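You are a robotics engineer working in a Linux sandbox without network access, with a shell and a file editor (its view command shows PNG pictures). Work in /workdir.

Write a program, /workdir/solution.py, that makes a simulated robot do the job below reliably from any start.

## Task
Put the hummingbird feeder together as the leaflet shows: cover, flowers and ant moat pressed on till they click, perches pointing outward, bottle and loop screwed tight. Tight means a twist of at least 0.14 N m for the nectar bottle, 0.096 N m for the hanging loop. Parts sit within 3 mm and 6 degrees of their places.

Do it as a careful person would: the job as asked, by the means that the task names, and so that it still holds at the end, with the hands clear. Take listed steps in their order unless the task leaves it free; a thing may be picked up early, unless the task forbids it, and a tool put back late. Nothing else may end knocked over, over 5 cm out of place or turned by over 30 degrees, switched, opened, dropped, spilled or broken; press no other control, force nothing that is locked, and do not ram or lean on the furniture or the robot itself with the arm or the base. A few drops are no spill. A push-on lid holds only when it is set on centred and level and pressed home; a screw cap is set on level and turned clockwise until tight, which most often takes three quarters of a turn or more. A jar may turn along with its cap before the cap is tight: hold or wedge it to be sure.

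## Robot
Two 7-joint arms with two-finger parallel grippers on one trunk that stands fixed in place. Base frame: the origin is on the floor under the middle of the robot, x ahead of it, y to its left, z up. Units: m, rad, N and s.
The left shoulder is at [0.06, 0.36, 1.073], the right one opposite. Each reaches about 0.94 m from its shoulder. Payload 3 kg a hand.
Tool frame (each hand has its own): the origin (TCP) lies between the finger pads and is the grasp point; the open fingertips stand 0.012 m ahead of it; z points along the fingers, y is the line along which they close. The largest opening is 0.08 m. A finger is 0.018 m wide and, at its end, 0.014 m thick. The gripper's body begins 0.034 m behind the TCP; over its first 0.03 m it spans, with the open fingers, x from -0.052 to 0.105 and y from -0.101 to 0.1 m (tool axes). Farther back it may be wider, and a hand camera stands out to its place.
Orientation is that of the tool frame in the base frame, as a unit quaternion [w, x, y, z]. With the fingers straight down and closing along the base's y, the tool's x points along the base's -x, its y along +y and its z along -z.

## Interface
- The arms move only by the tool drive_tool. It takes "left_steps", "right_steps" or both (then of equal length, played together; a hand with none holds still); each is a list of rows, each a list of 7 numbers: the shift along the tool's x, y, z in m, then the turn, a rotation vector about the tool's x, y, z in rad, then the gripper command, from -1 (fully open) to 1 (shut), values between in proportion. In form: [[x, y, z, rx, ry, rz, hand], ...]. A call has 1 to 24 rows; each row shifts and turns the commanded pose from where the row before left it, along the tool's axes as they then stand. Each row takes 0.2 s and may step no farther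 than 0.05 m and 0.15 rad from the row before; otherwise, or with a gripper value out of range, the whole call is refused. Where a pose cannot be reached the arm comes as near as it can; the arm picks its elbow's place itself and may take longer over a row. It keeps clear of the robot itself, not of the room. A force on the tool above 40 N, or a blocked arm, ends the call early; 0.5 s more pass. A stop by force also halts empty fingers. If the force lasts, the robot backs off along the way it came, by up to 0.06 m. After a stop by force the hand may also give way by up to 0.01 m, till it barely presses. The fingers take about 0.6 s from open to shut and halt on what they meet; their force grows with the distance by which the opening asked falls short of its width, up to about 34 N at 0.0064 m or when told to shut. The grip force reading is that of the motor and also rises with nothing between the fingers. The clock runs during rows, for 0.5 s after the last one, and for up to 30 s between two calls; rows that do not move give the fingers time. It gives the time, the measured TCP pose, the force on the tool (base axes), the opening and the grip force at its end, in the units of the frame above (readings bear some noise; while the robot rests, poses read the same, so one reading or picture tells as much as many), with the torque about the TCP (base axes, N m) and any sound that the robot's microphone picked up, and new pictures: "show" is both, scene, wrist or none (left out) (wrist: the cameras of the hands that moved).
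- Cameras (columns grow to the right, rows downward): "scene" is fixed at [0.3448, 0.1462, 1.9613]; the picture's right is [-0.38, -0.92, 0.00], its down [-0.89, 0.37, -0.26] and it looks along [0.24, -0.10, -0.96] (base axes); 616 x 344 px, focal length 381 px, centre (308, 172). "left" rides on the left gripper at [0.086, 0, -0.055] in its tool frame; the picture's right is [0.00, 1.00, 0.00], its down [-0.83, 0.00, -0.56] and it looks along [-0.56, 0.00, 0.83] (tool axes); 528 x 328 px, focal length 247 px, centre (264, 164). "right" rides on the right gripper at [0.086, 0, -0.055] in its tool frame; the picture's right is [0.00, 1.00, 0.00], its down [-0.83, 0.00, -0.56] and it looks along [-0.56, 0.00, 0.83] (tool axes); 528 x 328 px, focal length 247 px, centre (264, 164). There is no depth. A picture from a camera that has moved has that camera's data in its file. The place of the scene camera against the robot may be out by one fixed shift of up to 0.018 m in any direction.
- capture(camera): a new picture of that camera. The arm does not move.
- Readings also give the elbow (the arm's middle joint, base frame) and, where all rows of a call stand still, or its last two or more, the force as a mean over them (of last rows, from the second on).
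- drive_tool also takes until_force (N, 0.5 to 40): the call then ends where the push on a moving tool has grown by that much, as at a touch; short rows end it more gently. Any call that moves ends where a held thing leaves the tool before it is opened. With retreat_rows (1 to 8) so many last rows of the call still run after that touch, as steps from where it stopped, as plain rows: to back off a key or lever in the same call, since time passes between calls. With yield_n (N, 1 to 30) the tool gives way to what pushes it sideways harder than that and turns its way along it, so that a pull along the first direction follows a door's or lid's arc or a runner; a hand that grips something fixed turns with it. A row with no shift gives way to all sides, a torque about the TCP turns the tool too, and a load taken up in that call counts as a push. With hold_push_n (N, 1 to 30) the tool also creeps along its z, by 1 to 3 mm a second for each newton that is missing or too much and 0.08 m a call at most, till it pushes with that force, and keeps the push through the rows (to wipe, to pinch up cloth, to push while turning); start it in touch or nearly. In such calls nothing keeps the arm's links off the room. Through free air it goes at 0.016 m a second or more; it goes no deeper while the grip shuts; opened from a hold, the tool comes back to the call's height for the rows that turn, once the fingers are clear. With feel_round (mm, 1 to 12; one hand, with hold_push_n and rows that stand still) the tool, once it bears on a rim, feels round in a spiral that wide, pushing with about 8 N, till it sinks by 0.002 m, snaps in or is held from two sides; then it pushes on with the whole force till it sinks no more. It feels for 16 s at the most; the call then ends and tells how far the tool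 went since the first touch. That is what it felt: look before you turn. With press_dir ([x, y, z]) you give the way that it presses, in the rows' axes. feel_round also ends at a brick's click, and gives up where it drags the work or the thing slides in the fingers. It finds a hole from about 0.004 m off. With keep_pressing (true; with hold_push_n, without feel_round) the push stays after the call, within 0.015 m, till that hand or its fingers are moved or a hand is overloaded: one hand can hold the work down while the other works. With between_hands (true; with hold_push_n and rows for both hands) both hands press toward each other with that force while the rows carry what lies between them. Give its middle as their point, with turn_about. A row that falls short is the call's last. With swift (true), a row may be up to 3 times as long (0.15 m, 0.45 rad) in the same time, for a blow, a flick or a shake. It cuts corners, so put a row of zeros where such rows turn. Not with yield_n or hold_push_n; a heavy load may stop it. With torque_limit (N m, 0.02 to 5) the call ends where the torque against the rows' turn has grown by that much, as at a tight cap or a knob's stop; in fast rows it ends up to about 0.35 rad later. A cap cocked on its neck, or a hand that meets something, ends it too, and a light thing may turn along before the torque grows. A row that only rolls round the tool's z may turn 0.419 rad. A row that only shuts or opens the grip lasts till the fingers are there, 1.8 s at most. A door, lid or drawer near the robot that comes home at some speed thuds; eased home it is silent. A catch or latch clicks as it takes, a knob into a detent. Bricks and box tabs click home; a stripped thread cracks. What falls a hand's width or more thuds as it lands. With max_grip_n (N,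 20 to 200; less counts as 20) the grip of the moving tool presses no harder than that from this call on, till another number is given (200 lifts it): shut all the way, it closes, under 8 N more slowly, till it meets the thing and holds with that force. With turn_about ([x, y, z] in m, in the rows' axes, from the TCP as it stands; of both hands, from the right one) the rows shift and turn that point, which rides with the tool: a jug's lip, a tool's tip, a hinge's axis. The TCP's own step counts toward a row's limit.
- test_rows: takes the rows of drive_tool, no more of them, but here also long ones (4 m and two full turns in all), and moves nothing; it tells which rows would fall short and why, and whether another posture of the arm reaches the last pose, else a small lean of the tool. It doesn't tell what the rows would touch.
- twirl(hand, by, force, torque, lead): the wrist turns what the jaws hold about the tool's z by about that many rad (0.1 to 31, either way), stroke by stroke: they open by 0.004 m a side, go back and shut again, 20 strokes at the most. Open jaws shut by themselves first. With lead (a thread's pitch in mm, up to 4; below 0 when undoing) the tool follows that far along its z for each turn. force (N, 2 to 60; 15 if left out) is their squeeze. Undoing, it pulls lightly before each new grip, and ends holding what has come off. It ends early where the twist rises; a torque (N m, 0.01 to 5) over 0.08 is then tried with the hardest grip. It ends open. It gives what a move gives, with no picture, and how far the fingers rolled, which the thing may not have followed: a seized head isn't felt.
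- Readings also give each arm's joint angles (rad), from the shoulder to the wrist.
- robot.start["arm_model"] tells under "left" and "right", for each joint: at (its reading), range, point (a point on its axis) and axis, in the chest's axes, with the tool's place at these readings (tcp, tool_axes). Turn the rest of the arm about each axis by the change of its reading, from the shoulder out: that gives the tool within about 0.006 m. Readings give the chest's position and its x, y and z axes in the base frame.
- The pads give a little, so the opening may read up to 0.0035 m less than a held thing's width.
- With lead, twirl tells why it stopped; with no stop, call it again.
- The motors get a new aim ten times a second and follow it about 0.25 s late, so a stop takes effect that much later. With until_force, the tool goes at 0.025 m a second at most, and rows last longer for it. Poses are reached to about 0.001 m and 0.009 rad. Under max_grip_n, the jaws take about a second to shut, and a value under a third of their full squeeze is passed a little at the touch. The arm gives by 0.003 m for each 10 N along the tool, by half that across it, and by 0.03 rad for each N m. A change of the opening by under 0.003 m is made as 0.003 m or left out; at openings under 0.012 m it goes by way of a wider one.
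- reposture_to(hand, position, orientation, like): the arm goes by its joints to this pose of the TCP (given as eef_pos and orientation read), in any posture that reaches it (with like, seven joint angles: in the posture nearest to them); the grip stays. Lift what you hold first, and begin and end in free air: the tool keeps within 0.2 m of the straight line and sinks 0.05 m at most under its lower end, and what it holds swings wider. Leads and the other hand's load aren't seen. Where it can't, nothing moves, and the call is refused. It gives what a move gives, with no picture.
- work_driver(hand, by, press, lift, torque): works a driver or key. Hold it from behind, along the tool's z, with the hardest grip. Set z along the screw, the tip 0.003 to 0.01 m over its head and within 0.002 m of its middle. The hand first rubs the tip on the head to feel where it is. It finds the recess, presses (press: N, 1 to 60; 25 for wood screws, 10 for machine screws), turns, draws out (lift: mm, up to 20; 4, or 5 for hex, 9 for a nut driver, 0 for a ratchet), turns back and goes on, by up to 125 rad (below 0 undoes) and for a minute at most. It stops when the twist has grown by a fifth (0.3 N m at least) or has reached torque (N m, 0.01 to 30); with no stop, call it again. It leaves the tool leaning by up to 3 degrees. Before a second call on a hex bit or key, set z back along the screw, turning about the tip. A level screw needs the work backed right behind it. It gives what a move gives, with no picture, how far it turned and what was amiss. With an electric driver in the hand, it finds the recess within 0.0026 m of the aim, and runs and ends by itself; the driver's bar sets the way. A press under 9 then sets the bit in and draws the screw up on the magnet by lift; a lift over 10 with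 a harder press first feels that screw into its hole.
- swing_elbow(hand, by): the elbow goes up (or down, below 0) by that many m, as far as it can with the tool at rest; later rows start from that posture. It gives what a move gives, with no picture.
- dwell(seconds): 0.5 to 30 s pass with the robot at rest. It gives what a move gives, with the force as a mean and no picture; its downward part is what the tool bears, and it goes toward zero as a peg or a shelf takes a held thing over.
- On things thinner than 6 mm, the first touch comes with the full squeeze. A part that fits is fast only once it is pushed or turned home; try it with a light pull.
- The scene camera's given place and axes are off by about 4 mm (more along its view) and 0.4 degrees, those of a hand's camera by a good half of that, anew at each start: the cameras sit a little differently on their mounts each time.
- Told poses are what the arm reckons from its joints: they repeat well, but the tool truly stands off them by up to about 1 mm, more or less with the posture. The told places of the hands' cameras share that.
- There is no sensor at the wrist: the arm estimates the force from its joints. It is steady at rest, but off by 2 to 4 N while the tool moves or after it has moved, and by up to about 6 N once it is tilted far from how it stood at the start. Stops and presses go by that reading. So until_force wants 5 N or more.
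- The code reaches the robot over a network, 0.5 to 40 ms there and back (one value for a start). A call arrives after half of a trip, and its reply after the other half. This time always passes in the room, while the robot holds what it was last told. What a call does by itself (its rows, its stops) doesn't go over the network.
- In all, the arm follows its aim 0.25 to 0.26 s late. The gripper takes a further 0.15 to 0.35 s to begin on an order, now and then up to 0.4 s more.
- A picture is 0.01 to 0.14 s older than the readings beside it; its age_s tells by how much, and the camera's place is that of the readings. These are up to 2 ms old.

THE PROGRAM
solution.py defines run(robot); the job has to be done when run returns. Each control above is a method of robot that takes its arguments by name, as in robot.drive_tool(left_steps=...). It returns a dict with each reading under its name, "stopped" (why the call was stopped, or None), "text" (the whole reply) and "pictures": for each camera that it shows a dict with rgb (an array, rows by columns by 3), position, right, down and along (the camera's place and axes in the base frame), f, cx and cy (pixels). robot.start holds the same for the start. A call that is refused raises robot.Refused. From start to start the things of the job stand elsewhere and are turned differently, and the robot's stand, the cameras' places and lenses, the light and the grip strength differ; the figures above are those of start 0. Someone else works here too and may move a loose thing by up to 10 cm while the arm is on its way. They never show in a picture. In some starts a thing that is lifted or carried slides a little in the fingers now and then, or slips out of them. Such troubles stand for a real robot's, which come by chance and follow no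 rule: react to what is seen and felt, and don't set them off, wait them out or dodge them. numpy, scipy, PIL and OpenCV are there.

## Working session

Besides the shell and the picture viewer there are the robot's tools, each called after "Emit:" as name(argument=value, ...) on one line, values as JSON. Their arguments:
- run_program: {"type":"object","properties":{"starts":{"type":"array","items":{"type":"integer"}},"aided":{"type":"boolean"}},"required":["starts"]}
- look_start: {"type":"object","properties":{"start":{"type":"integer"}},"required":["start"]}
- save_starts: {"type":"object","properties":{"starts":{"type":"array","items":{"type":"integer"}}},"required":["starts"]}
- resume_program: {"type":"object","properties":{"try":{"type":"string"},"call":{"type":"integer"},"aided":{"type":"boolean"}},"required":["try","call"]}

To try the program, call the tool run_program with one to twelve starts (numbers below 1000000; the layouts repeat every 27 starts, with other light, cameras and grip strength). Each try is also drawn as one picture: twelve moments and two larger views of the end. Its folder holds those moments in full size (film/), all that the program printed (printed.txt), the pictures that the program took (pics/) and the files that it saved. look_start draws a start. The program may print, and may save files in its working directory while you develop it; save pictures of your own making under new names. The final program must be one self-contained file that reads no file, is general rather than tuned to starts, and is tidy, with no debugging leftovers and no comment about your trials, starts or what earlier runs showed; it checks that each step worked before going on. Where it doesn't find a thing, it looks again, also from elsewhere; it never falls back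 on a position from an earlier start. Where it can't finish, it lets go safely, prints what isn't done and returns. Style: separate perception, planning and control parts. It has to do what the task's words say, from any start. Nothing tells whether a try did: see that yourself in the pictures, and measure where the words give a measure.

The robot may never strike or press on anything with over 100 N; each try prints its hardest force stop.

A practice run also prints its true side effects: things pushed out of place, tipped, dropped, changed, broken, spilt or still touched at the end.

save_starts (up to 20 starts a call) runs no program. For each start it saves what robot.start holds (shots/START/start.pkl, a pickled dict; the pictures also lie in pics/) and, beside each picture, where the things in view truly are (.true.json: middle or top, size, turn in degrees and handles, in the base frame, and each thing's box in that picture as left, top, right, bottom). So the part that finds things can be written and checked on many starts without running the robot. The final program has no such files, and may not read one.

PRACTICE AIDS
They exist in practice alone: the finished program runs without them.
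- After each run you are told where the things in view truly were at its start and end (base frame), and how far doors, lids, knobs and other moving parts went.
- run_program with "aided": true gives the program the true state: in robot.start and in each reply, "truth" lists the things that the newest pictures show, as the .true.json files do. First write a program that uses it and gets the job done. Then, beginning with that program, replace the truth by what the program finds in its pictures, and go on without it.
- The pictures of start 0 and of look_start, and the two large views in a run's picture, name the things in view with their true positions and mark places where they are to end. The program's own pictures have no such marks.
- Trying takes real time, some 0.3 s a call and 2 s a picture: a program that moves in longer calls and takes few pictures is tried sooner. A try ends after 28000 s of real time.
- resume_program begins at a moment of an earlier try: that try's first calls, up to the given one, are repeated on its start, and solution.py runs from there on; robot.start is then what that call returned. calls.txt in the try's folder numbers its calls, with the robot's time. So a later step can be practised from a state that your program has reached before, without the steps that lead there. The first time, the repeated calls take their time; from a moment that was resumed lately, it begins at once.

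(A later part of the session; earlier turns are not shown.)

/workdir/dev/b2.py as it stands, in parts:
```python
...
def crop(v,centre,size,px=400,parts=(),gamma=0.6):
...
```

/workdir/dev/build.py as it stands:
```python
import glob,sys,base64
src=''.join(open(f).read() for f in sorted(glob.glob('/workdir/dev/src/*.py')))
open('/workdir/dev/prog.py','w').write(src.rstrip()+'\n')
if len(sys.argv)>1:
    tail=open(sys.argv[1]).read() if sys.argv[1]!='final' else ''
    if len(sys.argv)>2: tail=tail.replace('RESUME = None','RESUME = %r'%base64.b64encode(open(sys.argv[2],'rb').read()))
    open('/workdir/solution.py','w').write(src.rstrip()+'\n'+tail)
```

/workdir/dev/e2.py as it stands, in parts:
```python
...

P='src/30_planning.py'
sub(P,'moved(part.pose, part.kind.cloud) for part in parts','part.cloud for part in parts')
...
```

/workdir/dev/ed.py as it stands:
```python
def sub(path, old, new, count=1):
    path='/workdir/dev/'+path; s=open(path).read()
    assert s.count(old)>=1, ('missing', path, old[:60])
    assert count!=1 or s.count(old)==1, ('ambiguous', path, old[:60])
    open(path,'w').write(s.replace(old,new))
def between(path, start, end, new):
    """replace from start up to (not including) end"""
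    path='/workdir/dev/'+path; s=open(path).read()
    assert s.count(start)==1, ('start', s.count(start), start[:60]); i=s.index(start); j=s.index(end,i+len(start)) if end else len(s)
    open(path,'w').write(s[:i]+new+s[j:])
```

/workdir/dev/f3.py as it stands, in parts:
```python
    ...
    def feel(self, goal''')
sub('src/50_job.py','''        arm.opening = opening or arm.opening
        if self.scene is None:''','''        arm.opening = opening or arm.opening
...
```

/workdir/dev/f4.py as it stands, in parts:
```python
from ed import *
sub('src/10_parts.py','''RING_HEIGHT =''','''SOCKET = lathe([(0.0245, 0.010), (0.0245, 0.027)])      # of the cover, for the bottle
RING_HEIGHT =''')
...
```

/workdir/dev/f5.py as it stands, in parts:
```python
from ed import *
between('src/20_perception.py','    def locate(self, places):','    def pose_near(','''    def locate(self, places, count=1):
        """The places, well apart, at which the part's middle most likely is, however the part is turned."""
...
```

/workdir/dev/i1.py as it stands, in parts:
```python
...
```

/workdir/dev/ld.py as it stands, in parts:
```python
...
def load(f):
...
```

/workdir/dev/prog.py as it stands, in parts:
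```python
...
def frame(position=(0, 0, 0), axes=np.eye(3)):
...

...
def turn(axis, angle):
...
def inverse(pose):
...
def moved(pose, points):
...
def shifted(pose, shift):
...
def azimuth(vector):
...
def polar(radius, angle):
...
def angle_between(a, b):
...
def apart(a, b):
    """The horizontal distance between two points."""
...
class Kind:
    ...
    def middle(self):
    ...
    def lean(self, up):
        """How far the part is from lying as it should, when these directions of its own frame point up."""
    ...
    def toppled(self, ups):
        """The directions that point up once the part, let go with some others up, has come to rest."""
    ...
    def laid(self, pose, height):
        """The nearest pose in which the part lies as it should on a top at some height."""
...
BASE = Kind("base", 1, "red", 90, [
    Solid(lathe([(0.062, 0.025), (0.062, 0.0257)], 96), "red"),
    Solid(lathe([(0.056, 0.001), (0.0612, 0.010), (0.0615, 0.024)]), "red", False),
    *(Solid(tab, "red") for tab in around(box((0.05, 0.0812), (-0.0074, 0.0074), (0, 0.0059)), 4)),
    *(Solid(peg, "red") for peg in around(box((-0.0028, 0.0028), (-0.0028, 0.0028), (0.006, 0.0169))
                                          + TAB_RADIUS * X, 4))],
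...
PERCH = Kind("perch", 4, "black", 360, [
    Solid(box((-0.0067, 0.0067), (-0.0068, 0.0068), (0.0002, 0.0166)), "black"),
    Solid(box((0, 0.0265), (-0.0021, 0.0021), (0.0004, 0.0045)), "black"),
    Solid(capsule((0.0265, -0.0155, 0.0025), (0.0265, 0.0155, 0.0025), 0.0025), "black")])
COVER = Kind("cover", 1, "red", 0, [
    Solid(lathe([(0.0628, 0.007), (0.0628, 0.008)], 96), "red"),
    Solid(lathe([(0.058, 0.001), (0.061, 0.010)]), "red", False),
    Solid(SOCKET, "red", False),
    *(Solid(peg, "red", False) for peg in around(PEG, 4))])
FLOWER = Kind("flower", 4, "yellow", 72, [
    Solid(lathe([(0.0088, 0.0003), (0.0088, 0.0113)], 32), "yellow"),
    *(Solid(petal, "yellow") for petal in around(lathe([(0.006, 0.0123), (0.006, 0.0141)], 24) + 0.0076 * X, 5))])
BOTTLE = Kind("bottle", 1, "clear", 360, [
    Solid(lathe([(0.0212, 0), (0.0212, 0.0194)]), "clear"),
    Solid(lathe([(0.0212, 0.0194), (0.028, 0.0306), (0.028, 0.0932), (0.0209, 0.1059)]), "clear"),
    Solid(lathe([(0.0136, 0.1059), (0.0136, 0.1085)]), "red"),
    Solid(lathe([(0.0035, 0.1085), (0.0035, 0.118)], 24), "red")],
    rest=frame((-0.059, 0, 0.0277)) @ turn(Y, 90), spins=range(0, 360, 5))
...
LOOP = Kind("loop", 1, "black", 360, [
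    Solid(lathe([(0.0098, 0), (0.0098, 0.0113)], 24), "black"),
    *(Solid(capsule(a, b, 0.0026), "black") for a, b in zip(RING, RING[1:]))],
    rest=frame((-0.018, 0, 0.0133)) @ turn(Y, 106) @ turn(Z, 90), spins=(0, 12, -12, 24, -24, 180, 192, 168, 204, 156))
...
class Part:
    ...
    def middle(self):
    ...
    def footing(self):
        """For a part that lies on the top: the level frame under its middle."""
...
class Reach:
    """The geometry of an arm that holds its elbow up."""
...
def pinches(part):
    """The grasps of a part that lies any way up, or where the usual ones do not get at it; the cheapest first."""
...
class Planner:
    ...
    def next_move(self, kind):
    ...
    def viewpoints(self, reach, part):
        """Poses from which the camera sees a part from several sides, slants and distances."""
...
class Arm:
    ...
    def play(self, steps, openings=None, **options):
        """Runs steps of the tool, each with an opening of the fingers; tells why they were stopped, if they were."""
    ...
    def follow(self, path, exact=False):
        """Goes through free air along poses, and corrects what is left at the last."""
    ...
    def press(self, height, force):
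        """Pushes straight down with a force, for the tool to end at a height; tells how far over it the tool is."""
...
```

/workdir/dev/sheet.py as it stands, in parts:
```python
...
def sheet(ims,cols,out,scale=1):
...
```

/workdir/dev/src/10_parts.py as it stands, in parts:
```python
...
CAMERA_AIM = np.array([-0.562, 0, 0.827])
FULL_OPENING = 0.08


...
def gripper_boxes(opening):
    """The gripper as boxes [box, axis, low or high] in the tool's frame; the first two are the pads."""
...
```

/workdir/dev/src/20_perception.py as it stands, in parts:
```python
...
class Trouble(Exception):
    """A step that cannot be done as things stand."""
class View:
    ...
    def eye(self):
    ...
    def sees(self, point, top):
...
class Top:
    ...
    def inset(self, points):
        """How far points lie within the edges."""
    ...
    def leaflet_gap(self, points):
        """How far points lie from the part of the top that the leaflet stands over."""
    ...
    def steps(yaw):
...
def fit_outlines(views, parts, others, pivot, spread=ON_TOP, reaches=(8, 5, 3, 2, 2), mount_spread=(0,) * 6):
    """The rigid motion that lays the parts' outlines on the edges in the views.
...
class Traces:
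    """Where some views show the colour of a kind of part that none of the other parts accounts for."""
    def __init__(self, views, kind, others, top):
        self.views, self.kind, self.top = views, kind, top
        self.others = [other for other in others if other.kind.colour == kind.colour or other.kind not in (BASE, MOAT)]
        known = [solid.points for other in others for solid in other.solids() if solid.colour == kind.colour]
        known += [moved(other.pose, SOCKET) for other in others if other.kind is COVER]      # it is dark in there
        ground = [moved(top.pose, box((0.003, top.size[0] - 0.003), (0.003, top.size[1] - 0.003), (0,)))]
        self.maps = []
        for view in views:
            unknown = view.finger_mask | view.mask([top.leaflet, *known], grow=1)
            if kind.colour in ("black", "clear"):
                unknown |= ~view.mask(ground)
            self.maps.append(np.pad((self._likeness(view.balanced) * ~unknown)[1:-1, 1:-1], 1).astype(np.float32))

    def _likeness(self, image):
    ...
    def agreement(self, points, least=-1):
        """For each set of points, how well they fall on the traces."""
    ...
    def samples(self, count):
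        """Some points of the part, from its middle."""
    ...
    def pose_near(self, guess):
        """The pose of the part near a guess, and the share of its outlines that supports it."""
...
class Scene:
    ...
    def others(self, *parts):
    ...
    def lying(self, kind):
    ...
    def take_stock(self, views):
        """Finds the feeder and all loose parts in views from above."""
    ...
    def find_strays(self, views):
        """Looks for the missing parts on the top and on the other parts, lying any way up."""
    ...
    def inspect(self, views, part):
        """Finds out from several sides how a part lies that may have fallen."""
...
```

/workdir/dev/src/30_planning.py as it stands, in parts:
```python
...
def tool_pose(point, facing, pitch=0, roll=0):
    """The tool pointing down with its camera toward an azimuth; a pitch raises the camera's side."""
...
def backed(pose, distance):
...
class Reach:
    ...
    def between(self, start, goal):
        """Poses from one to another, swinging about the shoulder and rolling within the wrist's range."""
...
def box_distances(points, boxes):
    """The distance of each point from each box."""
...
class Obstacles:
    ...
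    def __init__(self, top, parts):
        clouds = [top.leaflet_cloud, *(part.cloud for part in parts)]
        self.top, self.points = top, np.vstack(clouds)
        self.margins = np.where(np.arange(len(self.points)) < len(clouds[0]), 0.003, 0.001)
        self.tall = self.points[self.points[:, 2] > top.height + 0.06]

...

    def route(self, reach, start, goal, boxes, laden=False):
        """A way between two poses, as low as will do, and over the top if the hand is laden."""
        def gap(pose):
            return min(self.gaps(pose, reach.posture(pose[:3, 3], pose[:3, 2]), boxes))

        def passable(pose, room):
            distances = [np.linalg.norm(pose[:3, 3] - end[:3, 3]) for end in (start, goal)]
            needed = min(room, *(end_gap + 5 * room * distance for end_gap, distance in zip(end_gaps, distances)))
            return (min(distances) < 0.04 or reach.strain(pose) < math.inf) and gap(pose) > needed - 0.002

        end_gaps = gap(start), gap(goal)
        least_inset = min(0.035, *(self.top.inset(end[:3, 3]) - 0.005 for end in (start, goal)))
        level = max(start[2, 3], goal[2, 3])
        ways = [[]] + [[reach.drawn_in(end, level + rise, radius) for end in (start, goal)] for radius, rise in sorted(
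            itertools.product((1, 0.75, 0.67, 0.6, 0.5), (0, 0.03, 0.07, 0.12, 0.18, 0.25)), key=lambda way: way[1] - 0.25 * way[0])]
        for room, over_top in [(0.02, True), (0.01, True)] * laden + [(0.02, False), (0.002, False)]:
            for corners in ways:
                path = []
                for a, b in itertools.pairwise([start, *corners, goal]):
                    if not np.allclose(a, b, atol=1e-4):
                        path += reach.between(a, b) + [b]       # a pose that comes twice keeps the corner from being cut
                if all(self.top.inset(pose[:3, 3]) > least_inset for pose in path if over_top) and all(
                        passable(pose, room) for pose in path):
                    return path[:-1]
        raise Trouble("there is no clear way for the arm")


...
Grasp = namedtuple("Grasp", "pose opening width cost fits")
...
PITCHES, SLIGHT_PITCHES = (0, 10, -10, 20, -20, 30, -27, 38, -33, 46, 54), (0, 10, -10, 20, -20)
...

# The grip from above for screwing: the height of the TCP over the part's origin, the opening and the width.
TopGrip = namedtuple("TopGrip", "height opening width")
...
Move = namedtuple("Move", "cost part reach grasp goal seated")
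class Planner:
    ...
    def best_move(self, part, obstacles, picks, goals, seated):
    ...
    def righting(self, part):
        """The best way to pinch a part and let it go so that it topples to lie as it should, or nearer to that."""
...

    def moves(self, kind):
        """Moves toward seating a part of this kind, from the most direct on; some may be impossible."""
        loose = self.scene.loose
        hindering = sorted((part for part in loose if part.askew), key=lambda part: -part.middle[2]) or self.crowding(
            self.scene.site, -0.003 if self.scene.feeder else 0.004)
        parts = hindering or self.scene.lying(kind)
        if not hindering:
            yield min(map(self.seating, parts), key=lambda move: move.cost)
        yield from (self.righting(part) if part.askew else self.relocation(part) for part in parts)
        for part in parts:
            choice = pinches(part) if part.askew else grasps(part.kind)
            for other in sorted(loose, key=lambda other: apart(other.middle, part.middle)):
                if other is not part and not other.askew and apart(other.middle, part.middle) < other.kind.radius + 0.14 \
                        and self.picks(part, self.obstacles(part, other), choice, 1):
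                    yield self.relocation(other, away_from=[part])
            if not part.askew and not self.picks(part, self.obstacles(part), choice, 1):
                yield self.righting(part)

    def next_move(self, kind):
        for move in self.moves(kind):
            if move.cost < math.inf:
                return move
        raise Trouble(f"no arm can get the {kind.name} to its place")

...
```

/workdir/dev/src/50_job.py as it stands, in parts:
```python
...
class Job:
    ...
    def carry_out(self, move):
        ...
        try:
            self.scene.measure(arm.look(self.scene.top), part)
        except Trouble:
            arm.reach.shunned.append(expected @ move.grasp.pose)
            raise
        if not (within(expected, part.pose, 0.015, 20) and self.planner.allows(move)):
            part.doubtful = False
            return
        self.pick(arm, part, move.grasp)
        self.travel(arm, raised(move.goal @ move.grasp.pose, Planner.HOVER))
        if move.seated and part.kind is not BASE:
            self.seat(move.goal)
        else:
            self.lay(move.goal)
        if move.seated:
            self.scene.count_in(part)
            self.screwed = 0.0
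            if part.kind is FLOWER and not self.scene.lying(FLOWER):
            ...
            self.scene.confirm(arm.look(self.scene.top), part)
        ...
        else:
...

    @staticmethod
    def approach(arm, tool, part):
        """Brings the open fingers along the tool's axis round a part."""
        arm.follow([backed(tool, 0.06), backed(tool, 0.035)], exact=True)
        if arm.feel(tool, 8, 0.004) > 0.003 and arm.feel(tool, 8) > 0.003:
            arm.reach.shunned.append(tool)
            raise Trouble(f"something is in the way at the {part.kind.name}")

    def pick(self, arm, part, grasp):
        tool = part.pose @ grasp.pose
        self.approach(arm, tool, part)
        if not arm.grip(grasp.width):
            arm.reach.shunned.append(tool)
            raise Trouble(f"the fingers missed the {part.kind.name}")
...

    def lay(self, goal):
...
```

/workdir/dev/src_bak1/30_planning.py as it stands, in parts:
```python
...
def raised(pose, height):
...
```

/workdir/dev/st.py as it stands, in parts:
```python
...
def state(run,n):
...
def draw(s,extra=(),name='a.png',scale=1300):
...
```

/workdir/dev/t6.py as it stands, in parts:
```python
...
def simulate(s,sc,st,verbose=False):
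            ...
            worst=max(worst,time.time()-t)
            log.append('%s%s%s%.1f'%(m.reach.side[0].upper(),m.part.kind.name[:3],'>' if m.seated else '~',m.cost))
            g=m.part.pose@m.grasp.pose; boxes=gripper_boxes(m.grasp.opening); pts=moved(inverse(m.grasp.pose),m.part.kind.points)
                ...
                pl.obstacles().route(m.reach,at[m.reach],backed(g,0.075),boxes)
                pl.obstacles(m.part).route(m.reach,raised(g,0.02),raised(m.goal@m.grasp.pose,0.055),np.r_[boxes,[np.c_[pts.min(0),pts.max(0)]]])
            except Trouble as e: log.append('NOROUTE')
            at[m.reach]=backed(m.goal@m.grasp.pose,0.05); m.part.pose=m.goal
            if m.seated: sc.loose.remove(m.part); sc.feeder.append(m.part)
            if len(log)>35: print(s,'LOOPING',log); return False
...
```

View /workdir/dev/a.png

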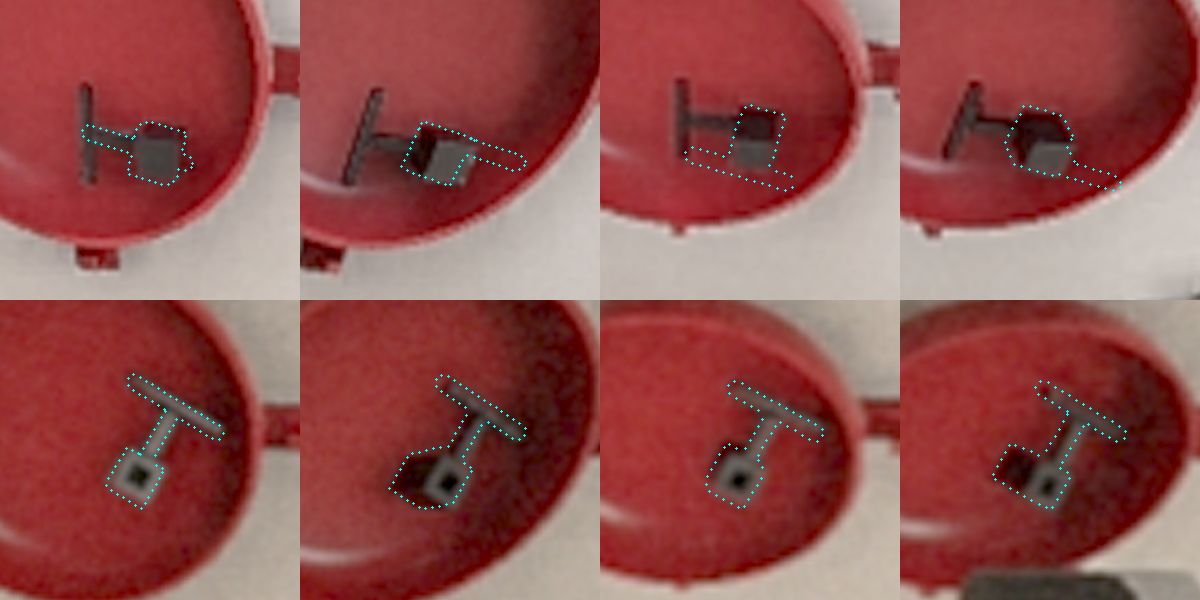

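```bash
cd /workdir/dev; cat > i3.py <<'EOF'
from ld import *
from b2 import crop
o,t=load(f'/workdir/runs/035_start2/d0102_stock.pkl'); s=o[0]; views=o[1:]; s.take_stock(views)
c=np.array((0.709,-0.253,0.897)); true=frame(c)@turn(Z,-97)@frame(-(PERCH.points.min(0)+PERCH.points.max(0))/2)
vs=sorted([v for v in views if v.sees(c,s.top)],key=lambda v:np.linalg.norm(v.eye-c))[:4]; print([v.eye.round(2) for v in vs])
T=Traces(vs,PERCH,s.others(),s.top)
f=fit_outlines(vs,[Part(PERCH,true)],T.others,frame(moved(true,PERCH.middle)),(0.005,)*3+(0.3,)*3,(6,4,3,2,2)); print(f.support,f.points)
p=Part(PERCH,f.motion@true); print(p.middle,azimuth(p.pose[:3,0]),angle_between(p.pose[:3,2],Z))
print('agree true',T.agreement((T.samples(70)@p.pose[:3,:3].T+p.middle)[None]))
pose,sup=T.pose_near(Part(PERCH,frame(c))); q=Part(PERCH,pose); print(sup,T.agreement((T.samples(70)@q.pose[:3,:3].T+q.middle)[None]))
ims=[crop(v,c,0.05,300,[p]) for v in vs]
for v,m in zip(vs,T.maps):
    v.rgb=np.repeat((127+127*m)[...,None],3,2).astype(np.uint8); ims.append(crop(v,c,0.05,300,[p],gamma=1))
sheet(ims,4,'a.png')
EOF
OMP_NUM_THREADS=1 python i3.py
```

```text
[array([ 0.58, -0.15,  1.27]), array([ 0.58, -0.4 ,  1.27]), array([ 0.4 , -0.15,  1.23]), array([ 0.4 , -0.4 ,  1.23])]
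0.9083665338645418 251
[ 0.70992537 -0.25281662  0.89359817] -97.693146965362 0.7877399487087272
agree true [0.11288945]
0.4946236559139785 [0.17802677]
```

View /workdir/dev/a.png

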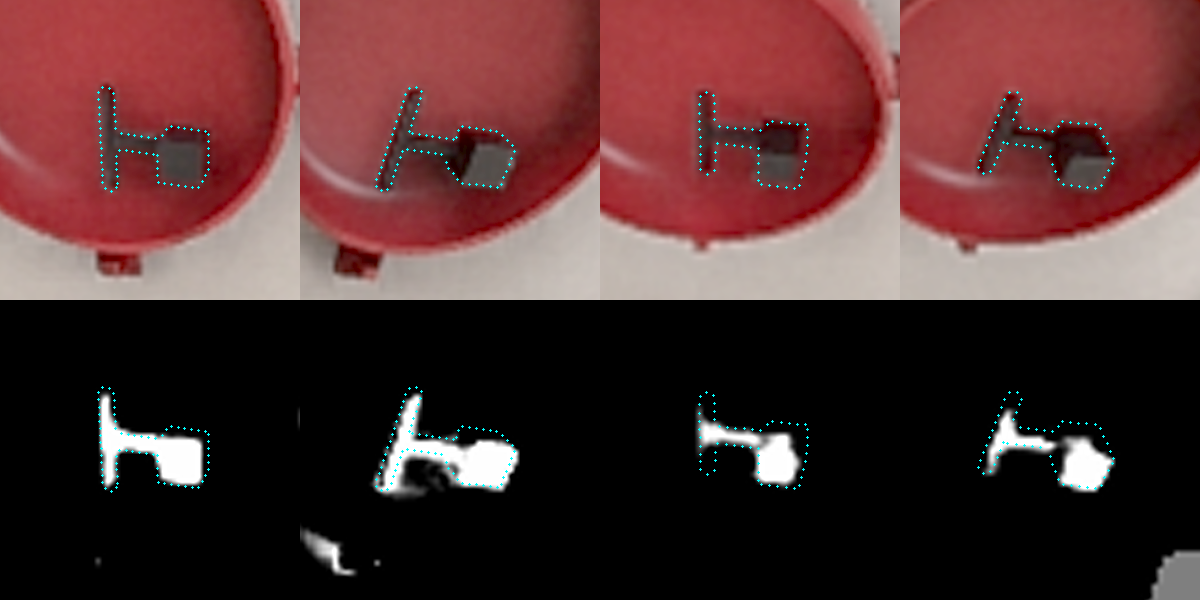

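```bash
cd /workdir/dev; cat > f6.py <<'EOF'
from ed import *
sub('src/20_perception.py','''            self.maps.append(np.pad((self._likeness(view.balanced) * ~unknown)[1:-1, 1:-1], 1).astype(np.float32))''',
'''            likeness = cv2.dilate(self._likeness(view.balanced), np.ones((3, 3))) * ~unknown
            self.maps.append(np.pad(likeness[1:-1, 1:-1], 1).astype(np.float32))''')
EOF
python f6.py; python build.py; OMP_NUM_THREADS=1 python i3.py;  OMP_NUM_THREADS=1 python i1.py
```

```text
[array([ 0.58, -0.15,  1.27]), array([ 0.58, -0.4 ,  1.27]), array([ 0.4 , -0.15,  1.23]), array([ 0.4 , -0.4 ,  1.23])]
0.9083665338645418 251
[ 0.70992537 -0.25281662  0.89359817] -97.693146965362 0.7877399487087272
agree true [0.5746358]
0.9233870967741935 [0.5926373]
['d0017_stock.pkl', 'd0064_stock.pkl', 'd0082_stock.pkl', 'd0102_stock.pkl', 'd0120_stock.pkl', 'd0140_stock.pkl']
8 stock 5.8 ['perch'] []
strays 5.7 [('perch', array([ 0.71 , -0.253,  0.894]))]
[([0.709, -0.253, 0.897], -97.0, 0), ([0.59, 0.217, 0.893], -69.0, 0), ([0.61, 0.391, 0.893], -110.0, 0), ([0.675, 0.173, 0.893], -57.0, 0)]
1.3 0.9123505976095617
True [ 0.71   -0.2528  0.8935] -97.79951682187593 0.629364962316295
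['d0017_stock.pkl', 'd0061_stock.pkl', 'd0092_stock.pkl', 'd0143_stock.pkl', 'd0161_stock.pkl', 'd0182_stock.pkl']
8 stock 7.5 ['perch'] []
strays 4.3 [('perch', array([ 0.733, -0.188,  0.901]))]
[([0.731, -0.188, 0.895], 148.0, 151), ([0.659, 0.242, 0.893], -93.0, 0), ([0.751, 0.211, 0.893], -78.0, 0), ([0.757, 0.332, 0.893], 158.0, 0)]
1.3 0.6516393442622951
True [ 0.7322 -0.188   0.9012] 146.2625422970189 148.93724853840905
```

```bash
cd /workdir/dev; cat > i4.py <<'EOF'
from st import *
def planner(s,num):
    st=pickle.load(open(f'/workdir/shots/{num%27}/start.pkl','rb')); return Planner(s,[Reach(st,h) for h in ('left','right')])
def desc(m):
    if m.cost==math.inf: return 'none'
    t=m.part.pose@m.grasp.pose; g=m.goal@m.grasp.pose
    return '%s %s %s cost %.1f w %.4f pick tilt %.0f at %s rel tilt %.0f goal lean %.0f ->%.0f at %s'%(m.reach.side,m.part.kind.name,'seat' if m.seated else 'lay',m.cost,m.grasp.width,angle_between(t[:3,2],-Z),(inverse(m.part.pose)@t)[:3,3].round(4),angle_between(g[:3,2],-Z),m.part.kind.lean(m.goal[2,:3]),m.part.kind.lean(m.part.kind.toppled(m.goal[2:3,:3]))[0],m.goal[:3,3].round(3))
if __name__=='__main__':
  for run,n in (('035_start2',102),('035_start5',182)):
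    o,t=load(f'/workdir/runs/{run}/d{n:04d}_stock.pkl'); s=o[0]; views=o[1:]; s.take_stock(views); s.find_strays(views); p=s.loose[-1]
    pl=planner(s,int(run.split('start')[1])); print('viewpoints',[len(pl.viewpoints(r,p)) for r in pl.reaches])
    s.inspect(sorted([v for v in views if v.sees(p.middle,s.top)],key=lambda v:np.linalg.norm(v.eye-p.middle))[:4],p)
    t0=time.time(); print(len(pinches(p)),'pinches %.1f'%(time.time()-t0))
    try: print(desc(pl.next_move(PERCH)),'%.1f'%(time.time()-t0))
    except Trouble as e: print(e)
  for run,n,kind in (('035_start10',374,PERCH),('035_start14',729,LOOP)):
    s,pl=state(run,n); t0=time.time()
    try: print(run,desc(pl.next_move(kind)),'%.1f'%(time.time()-t0))
    except Trouble as e: print(run,e,'%.1f'%(time.time()-t0))
EOF
OMP_NUM_THREADS=1 python i4.py
```

```text
viewpoints [1, 8]
196 pinches 0.2
no arm can get the perch to its place
viewpoints [1, 7]
108 pinches 0.2
right perch lay cost 4.9 w 0.0138 pick tilt 20 at [-0.0043 -0.      0.0055] rel tilt 62 goal lean 67 ->1 at [ 0.669 -0.391  0.914] 0.7
035_start10 no arm can get the perch to its place 0.8
035_start14 no arm can get the loop to its place 1.1
```

```bash
cd /workdir/dev; cat a2.py; cat > i5.py <<'EOF'
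from st import *
ims=[]
for run,n,kind in (('035_start10',374,PERCH),('035_start14',729,LOOP)):
    s,pl=state(run,n); ims.append(draw(s,scale=900)); print([(p.middle.round(3),round(azimuth(p.footing[:3,0])),s.top.leaflet_gap(p.cloud).min().round(3)) for p in s.lying(kind)],s.top.leaflet.round(3))
sheet(ims,1,'a.png')
EOF
python i5.py
```

```text
from st import *
def why(pl,p,r,ob):
    rows=[]
    for g in grasps(p.kind):
        tool=p.pose@g.pose; poses=[tool, raised(tool, 0.02), *(backed(tool, d) for d in (0.015, 0.04, 0.075))]
        ps=[r.posture(q[:3,3],q[:3,2]) for q in poses]; st=max(q.stretch for q in ps); strain=max(r.strain(q) for q in poses)
        gaps=[min(ob.gaps(q,po,gripper_boxes(g.opening))) for q,po in zip(poses,ps)]
        rows.append((max(st-r.STRETCH,-min(gaps))+(strain==math.inf and st<r.STRETCH),'facing %4.0f tilt %2.0f toward %4.0f cost %.1f stretch %.3f strain %.1f'%(azimuth(tool[:3,0]),angle_between(tool[:3,2],-Z),azimuth(tool[:3,2]),g.cost,st,strain),(np.array(gaps)*1e3).round(1)))
    for x in sorted(rows,key=lambda x:x[0])[:5]: print('%.4f'%x[0],x[1],x[2])
if __name__=='__main__':
    s,pl=state('035_start10',374); p=s.lying(PERCH)[0]; print(p.position,azimuth(p.pose[:3,0]),s.top.leaflet)
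    why(pl,p,pl.reaches[1],Obstacles(s.top,[])); print(); why(pl,p,pl.reaches[1],pl.obstacles(p))
    o,t=load('/workdir/runs/035_start10/d0017_stock.pkl'); print([(x['name'],x['centre'],x['size'],x['yaw']) for x in t if 'perch' in x['name'] or 'leaf' in x['name']])
    import json
    for f in glob.glob('/workdir/shots/10/pics/*scene*true.json'): print([(x['name'],x.get('centre'),x['size'],x['yaw']) for x in json.load(open(f)) if 'perch' in x['name'] or 'leaf' in x['name']])
    from b1 import crops
    a,t=crops('035_start10',17,(0.85,-0.07,0.93),0.16,400); sheet(a[-6:],3,'/workdir/dev/a.png',1)
[(array([ 0.858, -0.087,  0.892]), -50, np.float64(0.013))] [[ 0.771  0.375  0.886]
 [ 0.761 -0.053  0.886]
 [ 0.917 -0.057  1.156]
 [ 0.927  0.371  1.156]]
[(array([0.713, 0.263, 0.893]), 105, np.float64(0.0))] [[ 0.722  0.426  0.884]
 [ 0.718 -0.002  0.884]
 [ 0.875 -0.004  1.154]
 [ 0.879  0.424  1.154]]
```

View /workdir/dev/a.png

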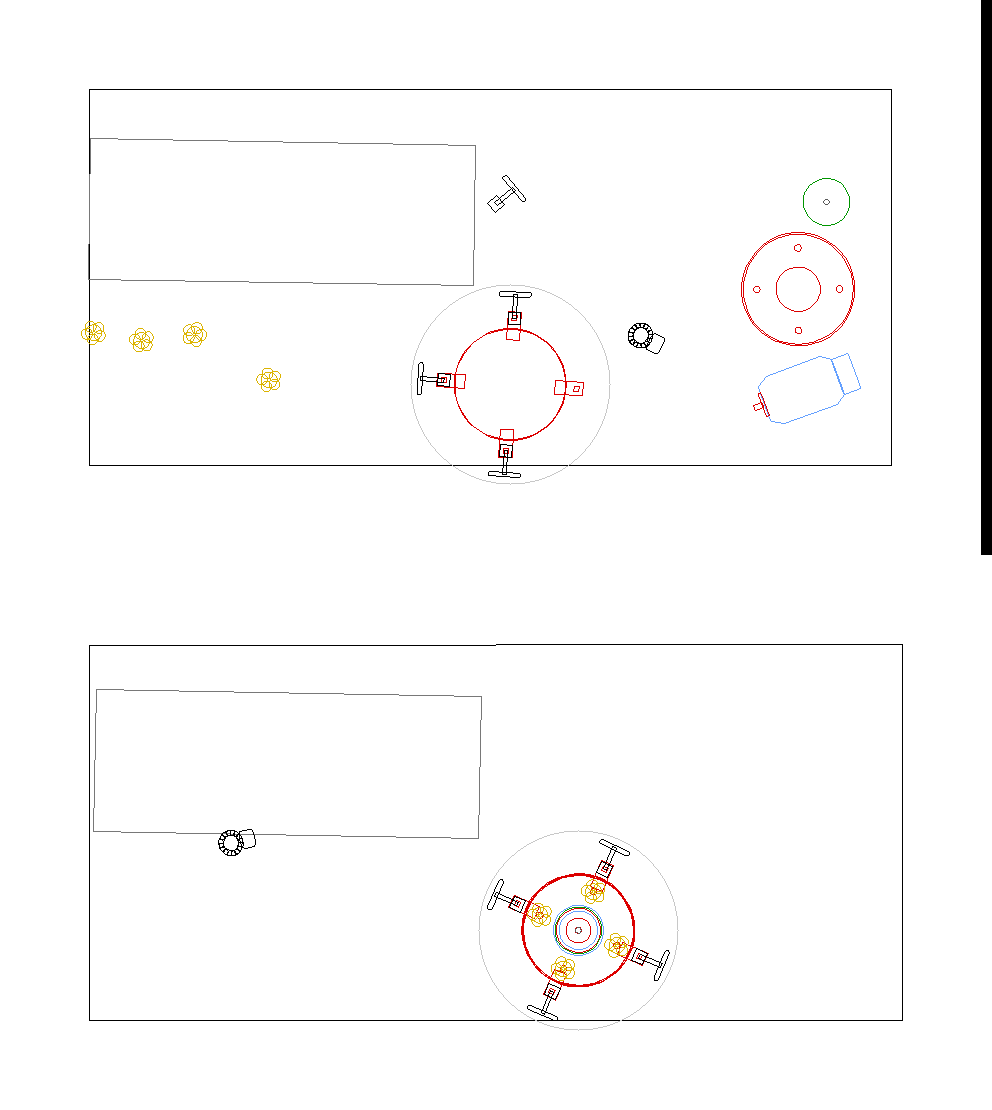

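```bash
cd /workdir/dev; cat > f7.py <<'EOF'
from ed import *
sub('src/10_parts.py','FULL_OPENING = 0.08\n','FULL_OPENING, SHUT = 0.08, 0.001\n')
sub('src/30_planning.py','''# The grip from above for screwing''','''def touches(part):
    """The ways to set the lowest point of the shut fingertips down on a part, as grasps; the cheapest first."""
    found, cloud, boxes, crests = [], part.cloud, gripper_boxes(SHUT), []
    for point in sorted(cloud, key=lambda point: apart(point, part.middle) - 2 * point[2]):
        if len(crests) < 5 and all(apart(point, crest) > 0.006 for crest in crests):
            crests.append(point)
    for point, facing, pitch, roll in itertools.product(crests, range(0, 360, 15), PITCHES, (0, 15, -15, 30, -30)):
        pose = tool_pose(point, facing, pitch, roll)
        pose = pose @ frame((*np.sign(pose[2, :2].round(3)) * (0.009, 0.014), -0.012))
        if box_distances(moved(inverse(raised(pose, 0.002)), cloud), boxes).min() > 0:
            cost = 0.02 * abs(pitch) + 0.04 * abs(roll) + 80 * apart(point, part.middle)
            found.append(Grasp(inverse(part.pose) @ pose, SHUT, 0, cost, False))
    return sorted(found, key=lambda grasp: grasp.cost)


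# The grip from above for screwing''')
sub('src/30_planning.py','''    def moves(self, kind):''','''    def dragging(self, part):
        """The best way to slide a part under the fingertips to where there is more room about it."""
        obstacles, top = self.obstacles(part), self.scene.top
        standing = KDTree(obstacles.points[obstacles.points[:, 2] > part.cloud[:, 2].min() + 0.004, :2])
        shifts = np.array([[polar(length, angle) for length in np.arange(0, 0.065, 0.01)] for angle in range(0, 360, 15)])
        places = part.middle + shifts
        far = np.min([np.linalg.norm((places - reach.shoulder)[..., :2], axis=2) for reach in self.reaches], axis=0)
        room = np.minimum(np.minimum(standing.query(places[..., :2])[0], top.inset(places) + 0.02) - part.kind.radius, 0.05)
        gain = room - 0.5 * np.maximum(far - 0.76, 0)
        gain = (gain - gain[0, 0]) * np.logical_and.accumulate(room > room[0, 0] - 0.002, axis=1)
        picks = self.picks(part, obstacles, touches(part), 6) if gain.max() > 0.008 else []
        moves = [self.best_move(part, obstacles, picks, [shifted(part.pose, shifts.reshape(-1, 3)[k])], False)
                 for k in np.argsort(-gain, axis=None)[:12] if gain.flat[k] > 0.008]
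        return next((move for move in moves if move.cost < math.inf), Move(math.inf, part, None, None, None, False))

    def moves(self, kind):''')
between('src/30_planning.py','''            if not part.askew and not self.picks(part, self.obstacles(part), choice, 1):''','''    def next_move''','''            if not self.picks(part, self.obstacles(part), choice, 1):
                yield self.dragging(part)
                yield self.righting(part)

''')
sub('src/50_job.py','''        self.pick(arm, part, move.grasp)
''','''        if move.grasp.opening == SHUT:
            self.drag(arm, part, move.grasp, (move.goal - expected)[:3, 3])
            return
        self.pick(arm, part, move.grasp)
''')
sub('src/50_job.py','''    def pick(self, arm''','''    @staticmethod
    def drag(arm, part, grasp, shift):
        """Slides a part over the ground under the shut fingertips."""
        tool = part.pose @ grasp.pose
        arm.follow([backed(tool, 0.04), backed(tool, 0.02), raised(tool, 0.008)], exact=True)
        for force in (5, 7):
            if arm.press(tool[2, 3] - 0.002, force) < 0.002:
                break
        arm.play(arm.steps([shifted(arm.pose, shift)], 0.004))
        part.pose = shifted(part.pose, shift)
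        arm.follow([raised(arm.pose, 0.02), backed(raised(arm.pose, 0.02), 0.04)])

    def pick(self, arm''')
EOF
python f7.py; python build.py;  OMP_NUM_THREADS=1 python i4.py
```

```text
viewpoints [1, 8]
196 pinches 0.2
right perch lay cost 0.3 w 0.0000 pick tilt 0 at [ 0.0066 -0.0011  0.0286] rel tilt 0 goal lean 1 ->1 at [ 0.683 -0.25   0.888] 4.8
viewpoints [1, 7]
108 pinches 0.2
right perch lay cost 4.9 w 0.0138 pick tilt 20 at [-0.0043 -0.      0.0055] rel tilt 62 goal lean 67 ->1 at [ 0.669 -0.391  0.914] 0.6
035_start10 right perch lay cost 1.6 w 0.0000 pick tilt 33 at [ 0.0061 -0.0002  0.0316] rel tilt 33 goal lean 0 ->0 at [ 0.821 -0.131  0.886] 3.6
035_start14 left loop lay cost 2.0 w 0.0000 pick tilt 10 at [-0.0009  0.0203 -0.0012] rel tilt 10 goal lean 0 ->3 at [0.656 0.249 0.897] 4.7
```

```bash
cd /workdir/dev; cat > f8.py <<'EOF'
from ed import *
sub('src/30_planning.py','''        if len(crests) < 5 and all(apart(point, crest) > 0.006 for crest in crests):
''','''        for _ in range(3):      # to the middle of the plateau that the point is on
            plateau = cloud[(np.linalg.norm((cloud - point)[:, :2], axis=1) < 0.01) & (cloud[:, 2] > point[2] - 0.002)]
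            point = np.append(plateau[:, :2].mean(axis=0), plateau[:, 2].max())
        if len(crests) < 5 and all(apart(point, crest) > 0.005 for crest in crests):
''')
between('src/30_planning.py','''    def route(self, reach, start''','''        def gap(pose):''','''    def detours(self, start, goal):
        """The corners of ways that bend round the hole next to the goal, the shorter first."""
        ways = []
        for centre, radius in (hole for hole in self.holes if apart(hole[0], goal[:3, 3]) < hole[1] + 0.04):
            first, last = (azimuth(end[:3, 3] - centre) for end in (start, goal))
            aside = math.degrees(math.acos(min((radius + 0.02) / max(apart(centre, start[:3, 3]), 1e-6), 1)))
            for way in (1, -1):
                angles = last - way * np.arange((way * (last - first)) % 360 - aside, 10, -25)
                ways.append([frame(centre * (X + Y) + polar(radius + 0.02, angle) + goal[2, 3] * Z, goal[:3, :3])
                             for angle in angles])
        return sorted(ways, key=len)

    def route(self, reach, start, goal, boxes, laden=False):
        """A way between two poses, as low as will do; for a laden hand over the top and not over open holes."""
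''')
between('src/30_planning.py','''        for room, over_top in [''','''        raise Trouble("there is no clear way''','''        ways += self.detours(start, goal) * laden
        for room, care in [(0.02, 2), (0.01, 2), (0.02, 1), (0.01, 1)] * laden + [(0.02, 0), (0.002, 0)]:
            for corners in ways:
                path = []
                for a, b in itertools.pairwise([start, *corners, goal]):
                    if not np.allclose(a, b, atol=1e-4):
                        path += reach.between(a, b) + [b]       # a pose that comes twice keeps the corner from being cut
                if all(safety(pose[:3, 3]) >= care for pose in path) and all(passable(pose, room) for pose in path):
                    return path[:-1]
''')
sub('src/30_planning.py','''        end_gaps = gap(start), gap(goal)
''','''        def safety(point):
            """0 off the top, 1 over a hole, 2 elsewhere."""
            return (self.top.inset(point) > least_inset) * (2 - any(
                apart(point, centre) < radius < min(apart(end[:3, 3], centre) for end in (start, goal))
                for centre, radius in self.holes))

        end_gaps = gap(start), gap(goal)
''')
sub('src/30_planning.py','''        self.tall = self.points[''','''        self.holes = [(part.position, radius) for part in parts for kind, lid, radius in ((BASE, COVER, 0.07), (COVER, BOTTLE, 0.04))
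                      if part.kind is kind and not any(other.kind is lid and apart(other.position, part.position) < 0.01
                                                       for other in parts)]
        self.tall = self.points[''')
sub('t6.py','''pl.obstacles(m.part).route(m.reach,raised(g,0.02),raised(m.goal@m.grasp.pose,0.055),np.r_[boxes,[np.c_[pts.min(0),pts.max(0)]]])''',
'''ob=pl.obstacles(m.part); path=ob.route(m.reach,raised(g,0.02),raised(m.goal@m.grasp.pose,0.055),np.r_[boxes,[np.c_[pts.min(0),pts.max(0)]]],True)
                if m.part.kind in (PERCH,FLOWER,LOOP) and any(apart(q[:3,3],c)<r for q in path for c,r in ob.holes): log.append('HOLE')
                if any(sc.top.inset(q[:3,3])<0 for q in path): log.append('OFF')''')
sub('t6.py',"'>' if m.seated else '~'","'>' if m.seated else '=' if m.grasp.opening==SHUT else '~'")
sub('t6.py',"m.part.pose=m.goal\n","m.part.pose=m.goal if m.seated else m.part.kind.laid(m.goal,sc.top.height)\n")
EOF
python f8.py; python build.py;  OMP_NUM_THREADS=1 python i4.py; (OMP_NUM_THREADS=1 python t6.py 0 1 2 3 4 5 6 7 8 9 10 11 12 13 > o1.txt 2>&1 &  OMP_NUM_THREADS=1 python t6.py 14 15 16 17 18 19 20 21 22 23 24 25 26 > o2.txt 2>&1; wait); cat o1.txt o2.txt
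```

```text
viewpoints [1, 8]
196 pinches 0.2
0 [ 0.66 -0.07] ['l', 'r'] Rcov~0.0 Rbas>0.0 Lper>0.6 Lper>0.7 HOLE Rper>0.8 Lper>1.9 Rcov>0.0 Lflo>0.7 Lflo>1.0 Lflo>1.0 Rflo>1.5 Rbot>1.7 Rmoa>0.6 Rloo>1.7 | 16s 2.4
1 [ 0.6  -0.06] ['l', 'r'] Rcov~0.0 Rbas>0.0 Lper>0.6 Rper>0.6 Lper>0.6 HOLE Lper>0.9 Rcov>0.0 Lflo>0.7 Lflo>0.7 Lflo>1.0 Lflo>1.1 Rbot~1.0 Rbot>0.1 Rmoa>0.3 Rloo>1.8 | 21s 3.9
2 [0.66 0.02] ['l', 'r'] Rcov~0.0 Rbas>0.0 Lper>0.6 Rper>0.6 Lper>0.9 Lper>0.9 HOLE Rcov>0.0 Lflo>0.7 Lflo>0.7 Lflo>0.9 Rflo>1.0 Rbot~0.5 Rbot>0.0 Rmoa~1.6 Rmoa>0.0 Rloo>2.1 | 19s 3.0
3 [ 0.65 -0.06] ['l', 'r'] Rcov~0.0 Rflo~0.0 HOLE Rflo~0.0 Rbas>0.1 Rper>0.6 Lper>0.6 Lper>0.9 Rper>1.6 Rcov>0.0 Rflo>0.7 HOLE Rflo>0.7 Lflo>1.0 Lflo>1.0 Rbot>0.5 Rmoa>0.0 Rloo~0.0 Rloo>1.3 | 28s 4.8
4 [ 0.7  -0.01] ['l', 'r'] Rcov~0.4 Rmoa~0.0 Rbas>1.3 Lper>0.9 Lper>1.0 Lper>1.5 Lper~0.7 Lper>1.5 HOLE Rcov>0.0 Lflo>0.7 Lflo>0.9 HOLE Lflo>0.9 Lflo>1.0 Rbot~0.3 Rbot>0.0 Rmoa>0.1 Rloo~2.6 Rloo>1.3 | 22s 3.3
5 [ 0.72 -0.22] ['r'] Rflo~0.5 HOLE Rcov~0.0 Rbas>0.0 Rper>1.8 HOLE Lper~0.6 Rper>1.5 Lper~1.5 Rper>2.1 Lper~0.3 Rper>2.1 Rcov>0.0 Rflo>0.7 Rflo>0.8 Rflo>1.3 Lflo~0.0 Rflo>1.0 Rbot~0.6 Rbot>0.0 Rmoa>0.0 Rloo=3.2 Rloo=1.4 Rloo=1.4 Rloo~1.2 Rloo>1.3 | 122s 4.2
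6 [ 0.6  -0.06] ['l', 'r'] Rcov~0.0 Rbas>0.0 Lper>0.9 Lper>0.9 Rper>2.1 HOLE Rper>2.7 HOLE Rcov>0.0 Lflo>0.7 Lflo>0.7 Lflo>1.0 Lflo>1.1 Rbot>0.1 Rmoa>0.0 Rloo>1.7 | 25s 4.6
7 [ 0.62 -0.09] ['l', 'r'] Rcov~0.0 Rbas>0.0 Lper>0.6 Lper>0.7 HOLE Rper~1.0 Rper>0.6 Lper~0.9 Lper>1.2 Rcov>0.0 Lflo>0.7 Rflo>0.9 Lflo>1.1 Lflo>1.1 Rbot~0.3 Rbot>0.0 Rmoa>0.5 Rloo>1.8 | 28s 6.1
8 [ 0.57 -0.09] ['l', 'r'] Rcov~0.0 Rmoa~0.0 Rbas>0.0 Lper>0.6 Lper>0.7 Rper>1.9 HOLE Lper>2.0 Rcov>0.0 Lflo>0.8 Lflo>0.8 Lflo>1.0 Lflo>1.3 Rbot~2.9 Rbot>0.3 Rmoa>0.0 Rloo>1.5 | 23s 4.9
9 [ 0.6  -0.06] ['l', 'r'] Rcov~0.0 Rbas>0.0 Lper>0.6 Lper>0.9 HOLE Rper~1.3 Rper>0.6 Lper~0.4 Rper>1.1 Rcov>0.0 Lflo>0.7 Lflo>0.7 Lflo>1.0 Lflo>1.1 Rbot>0.4 Rmoa>0.3 Rloo~0.0 Rloo>1.3 | 27s 5.2
10 [ 0.65 -0.01] ['l', 'r'] Rcov~0.0 Rbas>0.0 Rper>0.9 HOLE Lper>3.0 HOLE Rper~5.8 Rper>0.9 Rper~1.1 Rper>0.9 HOLE Rcov>0.0 Lflo>0.7 Lflo>0.7 Lflo>0.9 HOLE Lflo>1.0 Rbot>0.3 Rmoa>0.3 Rloo~0.0 Rloo>1.3 | 20s 3.4
11 [ 0.7 -0. ] ['l', 'r'] Rper~1.1 HOLE Rcov~0.5 Rbas>0.0 Lper>0.6 Rper>0.6 Lper>0.6 Lper>1.6 Rcov>0.3 Lflo>0.7 Lflo>0.9 Lflo>1.0 Lflo>1.2 Rbot~3.7 Rbot>0.0 Rmoa>0.9 Rloo~3.4 Rloo>1.3 | 23s 2.9
12 [ 0.56 -0.09] ['l', 'r'] Rcov~0.0 Rbas>0.0 Rper>0.9 Lper>1.0 HOLE Rper~1.1 Rper>0.6 Lper~1.1 Lper>0.6 Rcov>0.0 Lflo>0.8 Lflo>0.8 Lflo>1.0 Lflo>1.2 Rbot>2.2 Rmoa>0.0 Rloo>1.6 | 29s 6.5
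13 [ 0.68 -0.41] ['r'] Rmoa~0.0 Rbas>0.0 Rper>1.0 HOLE Rper>1.1 HOLE Rper>2.3 Lper~0.6 Rper>1.4 Rcov>0.0 Rflo>0.7 Rflo>0.7 Rflo>1.0 Rflo>1.3 Rbot~2.2 Rbot>0.0 Rmoa>0.0 Rloo~2.2 Rloo>1.5 | 24s 3.9
14 [ 0.62 -0.09] ['l', 'r'] Rcov~0.3 Rbas>0.0 Lper>0.6 Lper>0.7 HOLE Lper~1.1 Rper>0.9 HOLE Lper~0.6 Lper>1.2 Rcov>0.2 Lflo>0.7 Lflo>1.0 Lflo>1.1 Lflo>1.1 Rbot~1.8 Lbot>0.1 Rmoa>0.0 Rloo>1.9 | 24s 4.1
15 [ 0.65 -0.  ] ['l', 'r'] Rper~0.3 Rcov~1.1 Rflo~0.1 Rbas>0.0 Lper>0.6 Rper>0.6 Lper>0.6 Lper>0.9 Rcov>0.6 Rflo>0.7 Lflo>0.7 HOLE Lflo>0.9 Lflo>1.0 Rbot>0.1 Rmoa>0.0 Rloo~0.0 Rloo>1.3 | 25s 4.3
16 [ 0.65 -0.04] ['l', 'r'] Rcov~0.0 Rbas>0.0 Lper>0.9 Lper>1.1 HOLE Lper>2.7 Rper~1.0 Rper>0.9 Rcov>0.0 Lflo>0.7 Lflo>0.7 Lflo>1.0 Lflo>1.1 Rbot>0.6 Rmoa>0.6 Rloo>1.8 | 27s 6.2
17 [ 0.72 -0.39] Rbas>0.0 Rper>0.6 Rper~1.0 HOLE Rper>0.6 Lper~0.4 Rper>1.6 HOLE Lper~0.5 OFF Rper>2.1 Rcov>0.0 Rflo>0.8 Rflo>1.3 Lflo~0.0 Rflo>0.7 Lflo~0.0 Rflo>0.9 Rbot>0.5 Rmoa>0.0 FAIL no arm can get the loop to its place
18 [ 0.56 -0.09] ['l', 'r'] Rcov~0.3 Rbas>0.0 Lper>0.6 Lper>0.7 Lper>1.2 Rper~1.9 Rper>0.6 Rcov>0.2 Rflo>0.7 Lflo>0.8 Lflo>1.0 Lflo>1.2 Rbot>0.0 Rmoa>0.0 Rloo~0.0 Rloo>1.3 | 25s 4.9
19 [ 0.57 -0.5 ] ['r'] Rbas>0.0 Rper>0.6 Rper>0.6 HOLE Rper>0.9 HOLE Lper~1.0 Rper>0.9 Rcov>0.0 Rflo>0.7 Rflo>0.8 Rflo>1.1 Lflo~0.3 Rflo>1.2 Rbot>0.0 Rmoa>0.0 Rloo~0.0 Rloo>1.3 | 20s 3.3
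20 [0.65 0.04] ['l', 'r'] Rper~0.0 HOLE Rper~1.1 Rflo~0.0 Lflo~0.0 Rbas>0.0 Lper>0.6 Rper>0.6 HOLE Rper>0.6 HOLE Rper>1.2 Rcov>0.0 Lflo>0.7 Lflo>0.7 Lflo>0.9 Rflo>1.0 Rbot>0.1 Rmoa>0.2 Rloo>1.7 | 35s 3.5
21 [ 0.6  -0.06] ['l', 'r'] Rcov~0.0 Rbas>0.0 Lper>0.6 Lper>0.6 HOLE Lper>1.1 Rper~1.8 Rper>0.6 Rcov>0.0 Lflo>0.7 Lflo>0.7 Lflo>1.0 Lflo>1.1 Rbot~0.7 Rbot>0.4 Rmoa>0.0 Rloo>1.3 | 23s 4.8
22 [ 0.62 -0.07] ['l', 'r'] Lcov~0.0 Rbas>0.0 Lper>0.6 Lper>0.8 HOLE Rper~1.0 Rper>0.9 Lper~1.1 Lper>1.2 HOLE Lcov>0.1 Lflo>0.8 Lflo>0.8 Lflo>1.0 Lflo>1.2 Rbot~0.3 Rbot>0.0 Rmoa>0.0 Rloo~0.0 Rloo>1.3 | 24s 4.3
23 [ 0.6  -0.06] ['l', 'r'] Rcov~0.3 Rbas>0.0 Lper>0.6 Lper>0.6 Lper>1.4 Rper~0.9 Rper>1.6 Rcov>0.3 Lflo>0.7 Lflo>0.7 Lflo>1.0 Lflo>1.1 Rbot>0.0 Rmoa>0.0 Rloo>1.3 | 25s 5.5
24 [ 0.6  -0.06] ['l', 'r'] Rper~0.6 Rcov~0.7 Rbas>0.0 Lper>0.6 Rper>0.6 Lper>0.9 HOLE Lper~0.8 Lper>0.9 Rcov>0.3 Lflo>0.7 Lflo>0.7 HOLE Lflo>1.0 Lflo>1.1 Rbot>0.3 Rmoa>0.0 Rloo>1.3 | 29s 5.4
25 [ 0.67 -0.06] ['l', 'r'] Lcov~0.0 Rflo~0.0 Rmoa~0.0 Rbas>0.0 Lper>0.6 HOLE Lper>0.6 HOLE Lper~0.3 Lper>1.5 Lper~0.8 Lper>1.7 HOLE Lcov>0.0 Rflo>0.7 Lflo>1.0 Lflo>1.0 Lflo>1.2 Rbot>0.0 Rmoa>0.0 Rloo~0.0 Rloo>1.3 | 26s 3.9
26 [0.65 0.08] ['l', 'r'] Lper~0.0 Rcov~0.0 Rbas>0.0 Lper>0.6 Lper>0.6 Lper>2.0 HOLE Rper~2.4 Rper>1.3 Rcov>0.1 Lflo>0.7 Lflo>0.7 Lflo>0.9 Lflo>1.1 Rbot>0.1 Rmoa>0.4 Rloo>2.3 | 28s 4.5/workdir/dev/prog.py:1460: RuntimeWarning: Mean of empty slice.
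  point = np.append(plateau[:, :2].mean(axis=0), plateau[:, 2].max())
numpy/_core/_methods.py:136: RuntimeWarning: invalid value encountered in divide
  ret = um.true_divide(
Traceback (most recent call last):
  File "/workdir/dev/i4.py", line 14, in <module>
    try: print(desc(pl.next_move(PERCH)),'%.1f'%(time.time()-t0))
                    ~~~~~~~~~~~~^^^^^^^
  File "/workdir/dev/prog.py", line 1682, in next_move
    for move in self.moves(kind):
                ~~~~~~~~~~^^^^^^
  File "/workdir/dev/prog.py", line 1678, in moves
    yield self.dragging(part)
          ~~~~~~~~~~~~~^^^^^^
  File "/workdir/dev/prog.py", line 1657, in dragging
    picks = self.picks(part, obstacles, touches(part), 6) if gain.max() > 0.008 else []
                                        ~~~~~~~^^^^^^
  File "/workdir/dev/prog.py", line 1460, in touches
    point = np.append(plateau[:, :2].mean(axis=0), plateau[:, 2].max())
                                                   ~~~~~~~~~~~~~~~~~^^
ValueError: zero-size array to reduction operation maximum which has no identity
```

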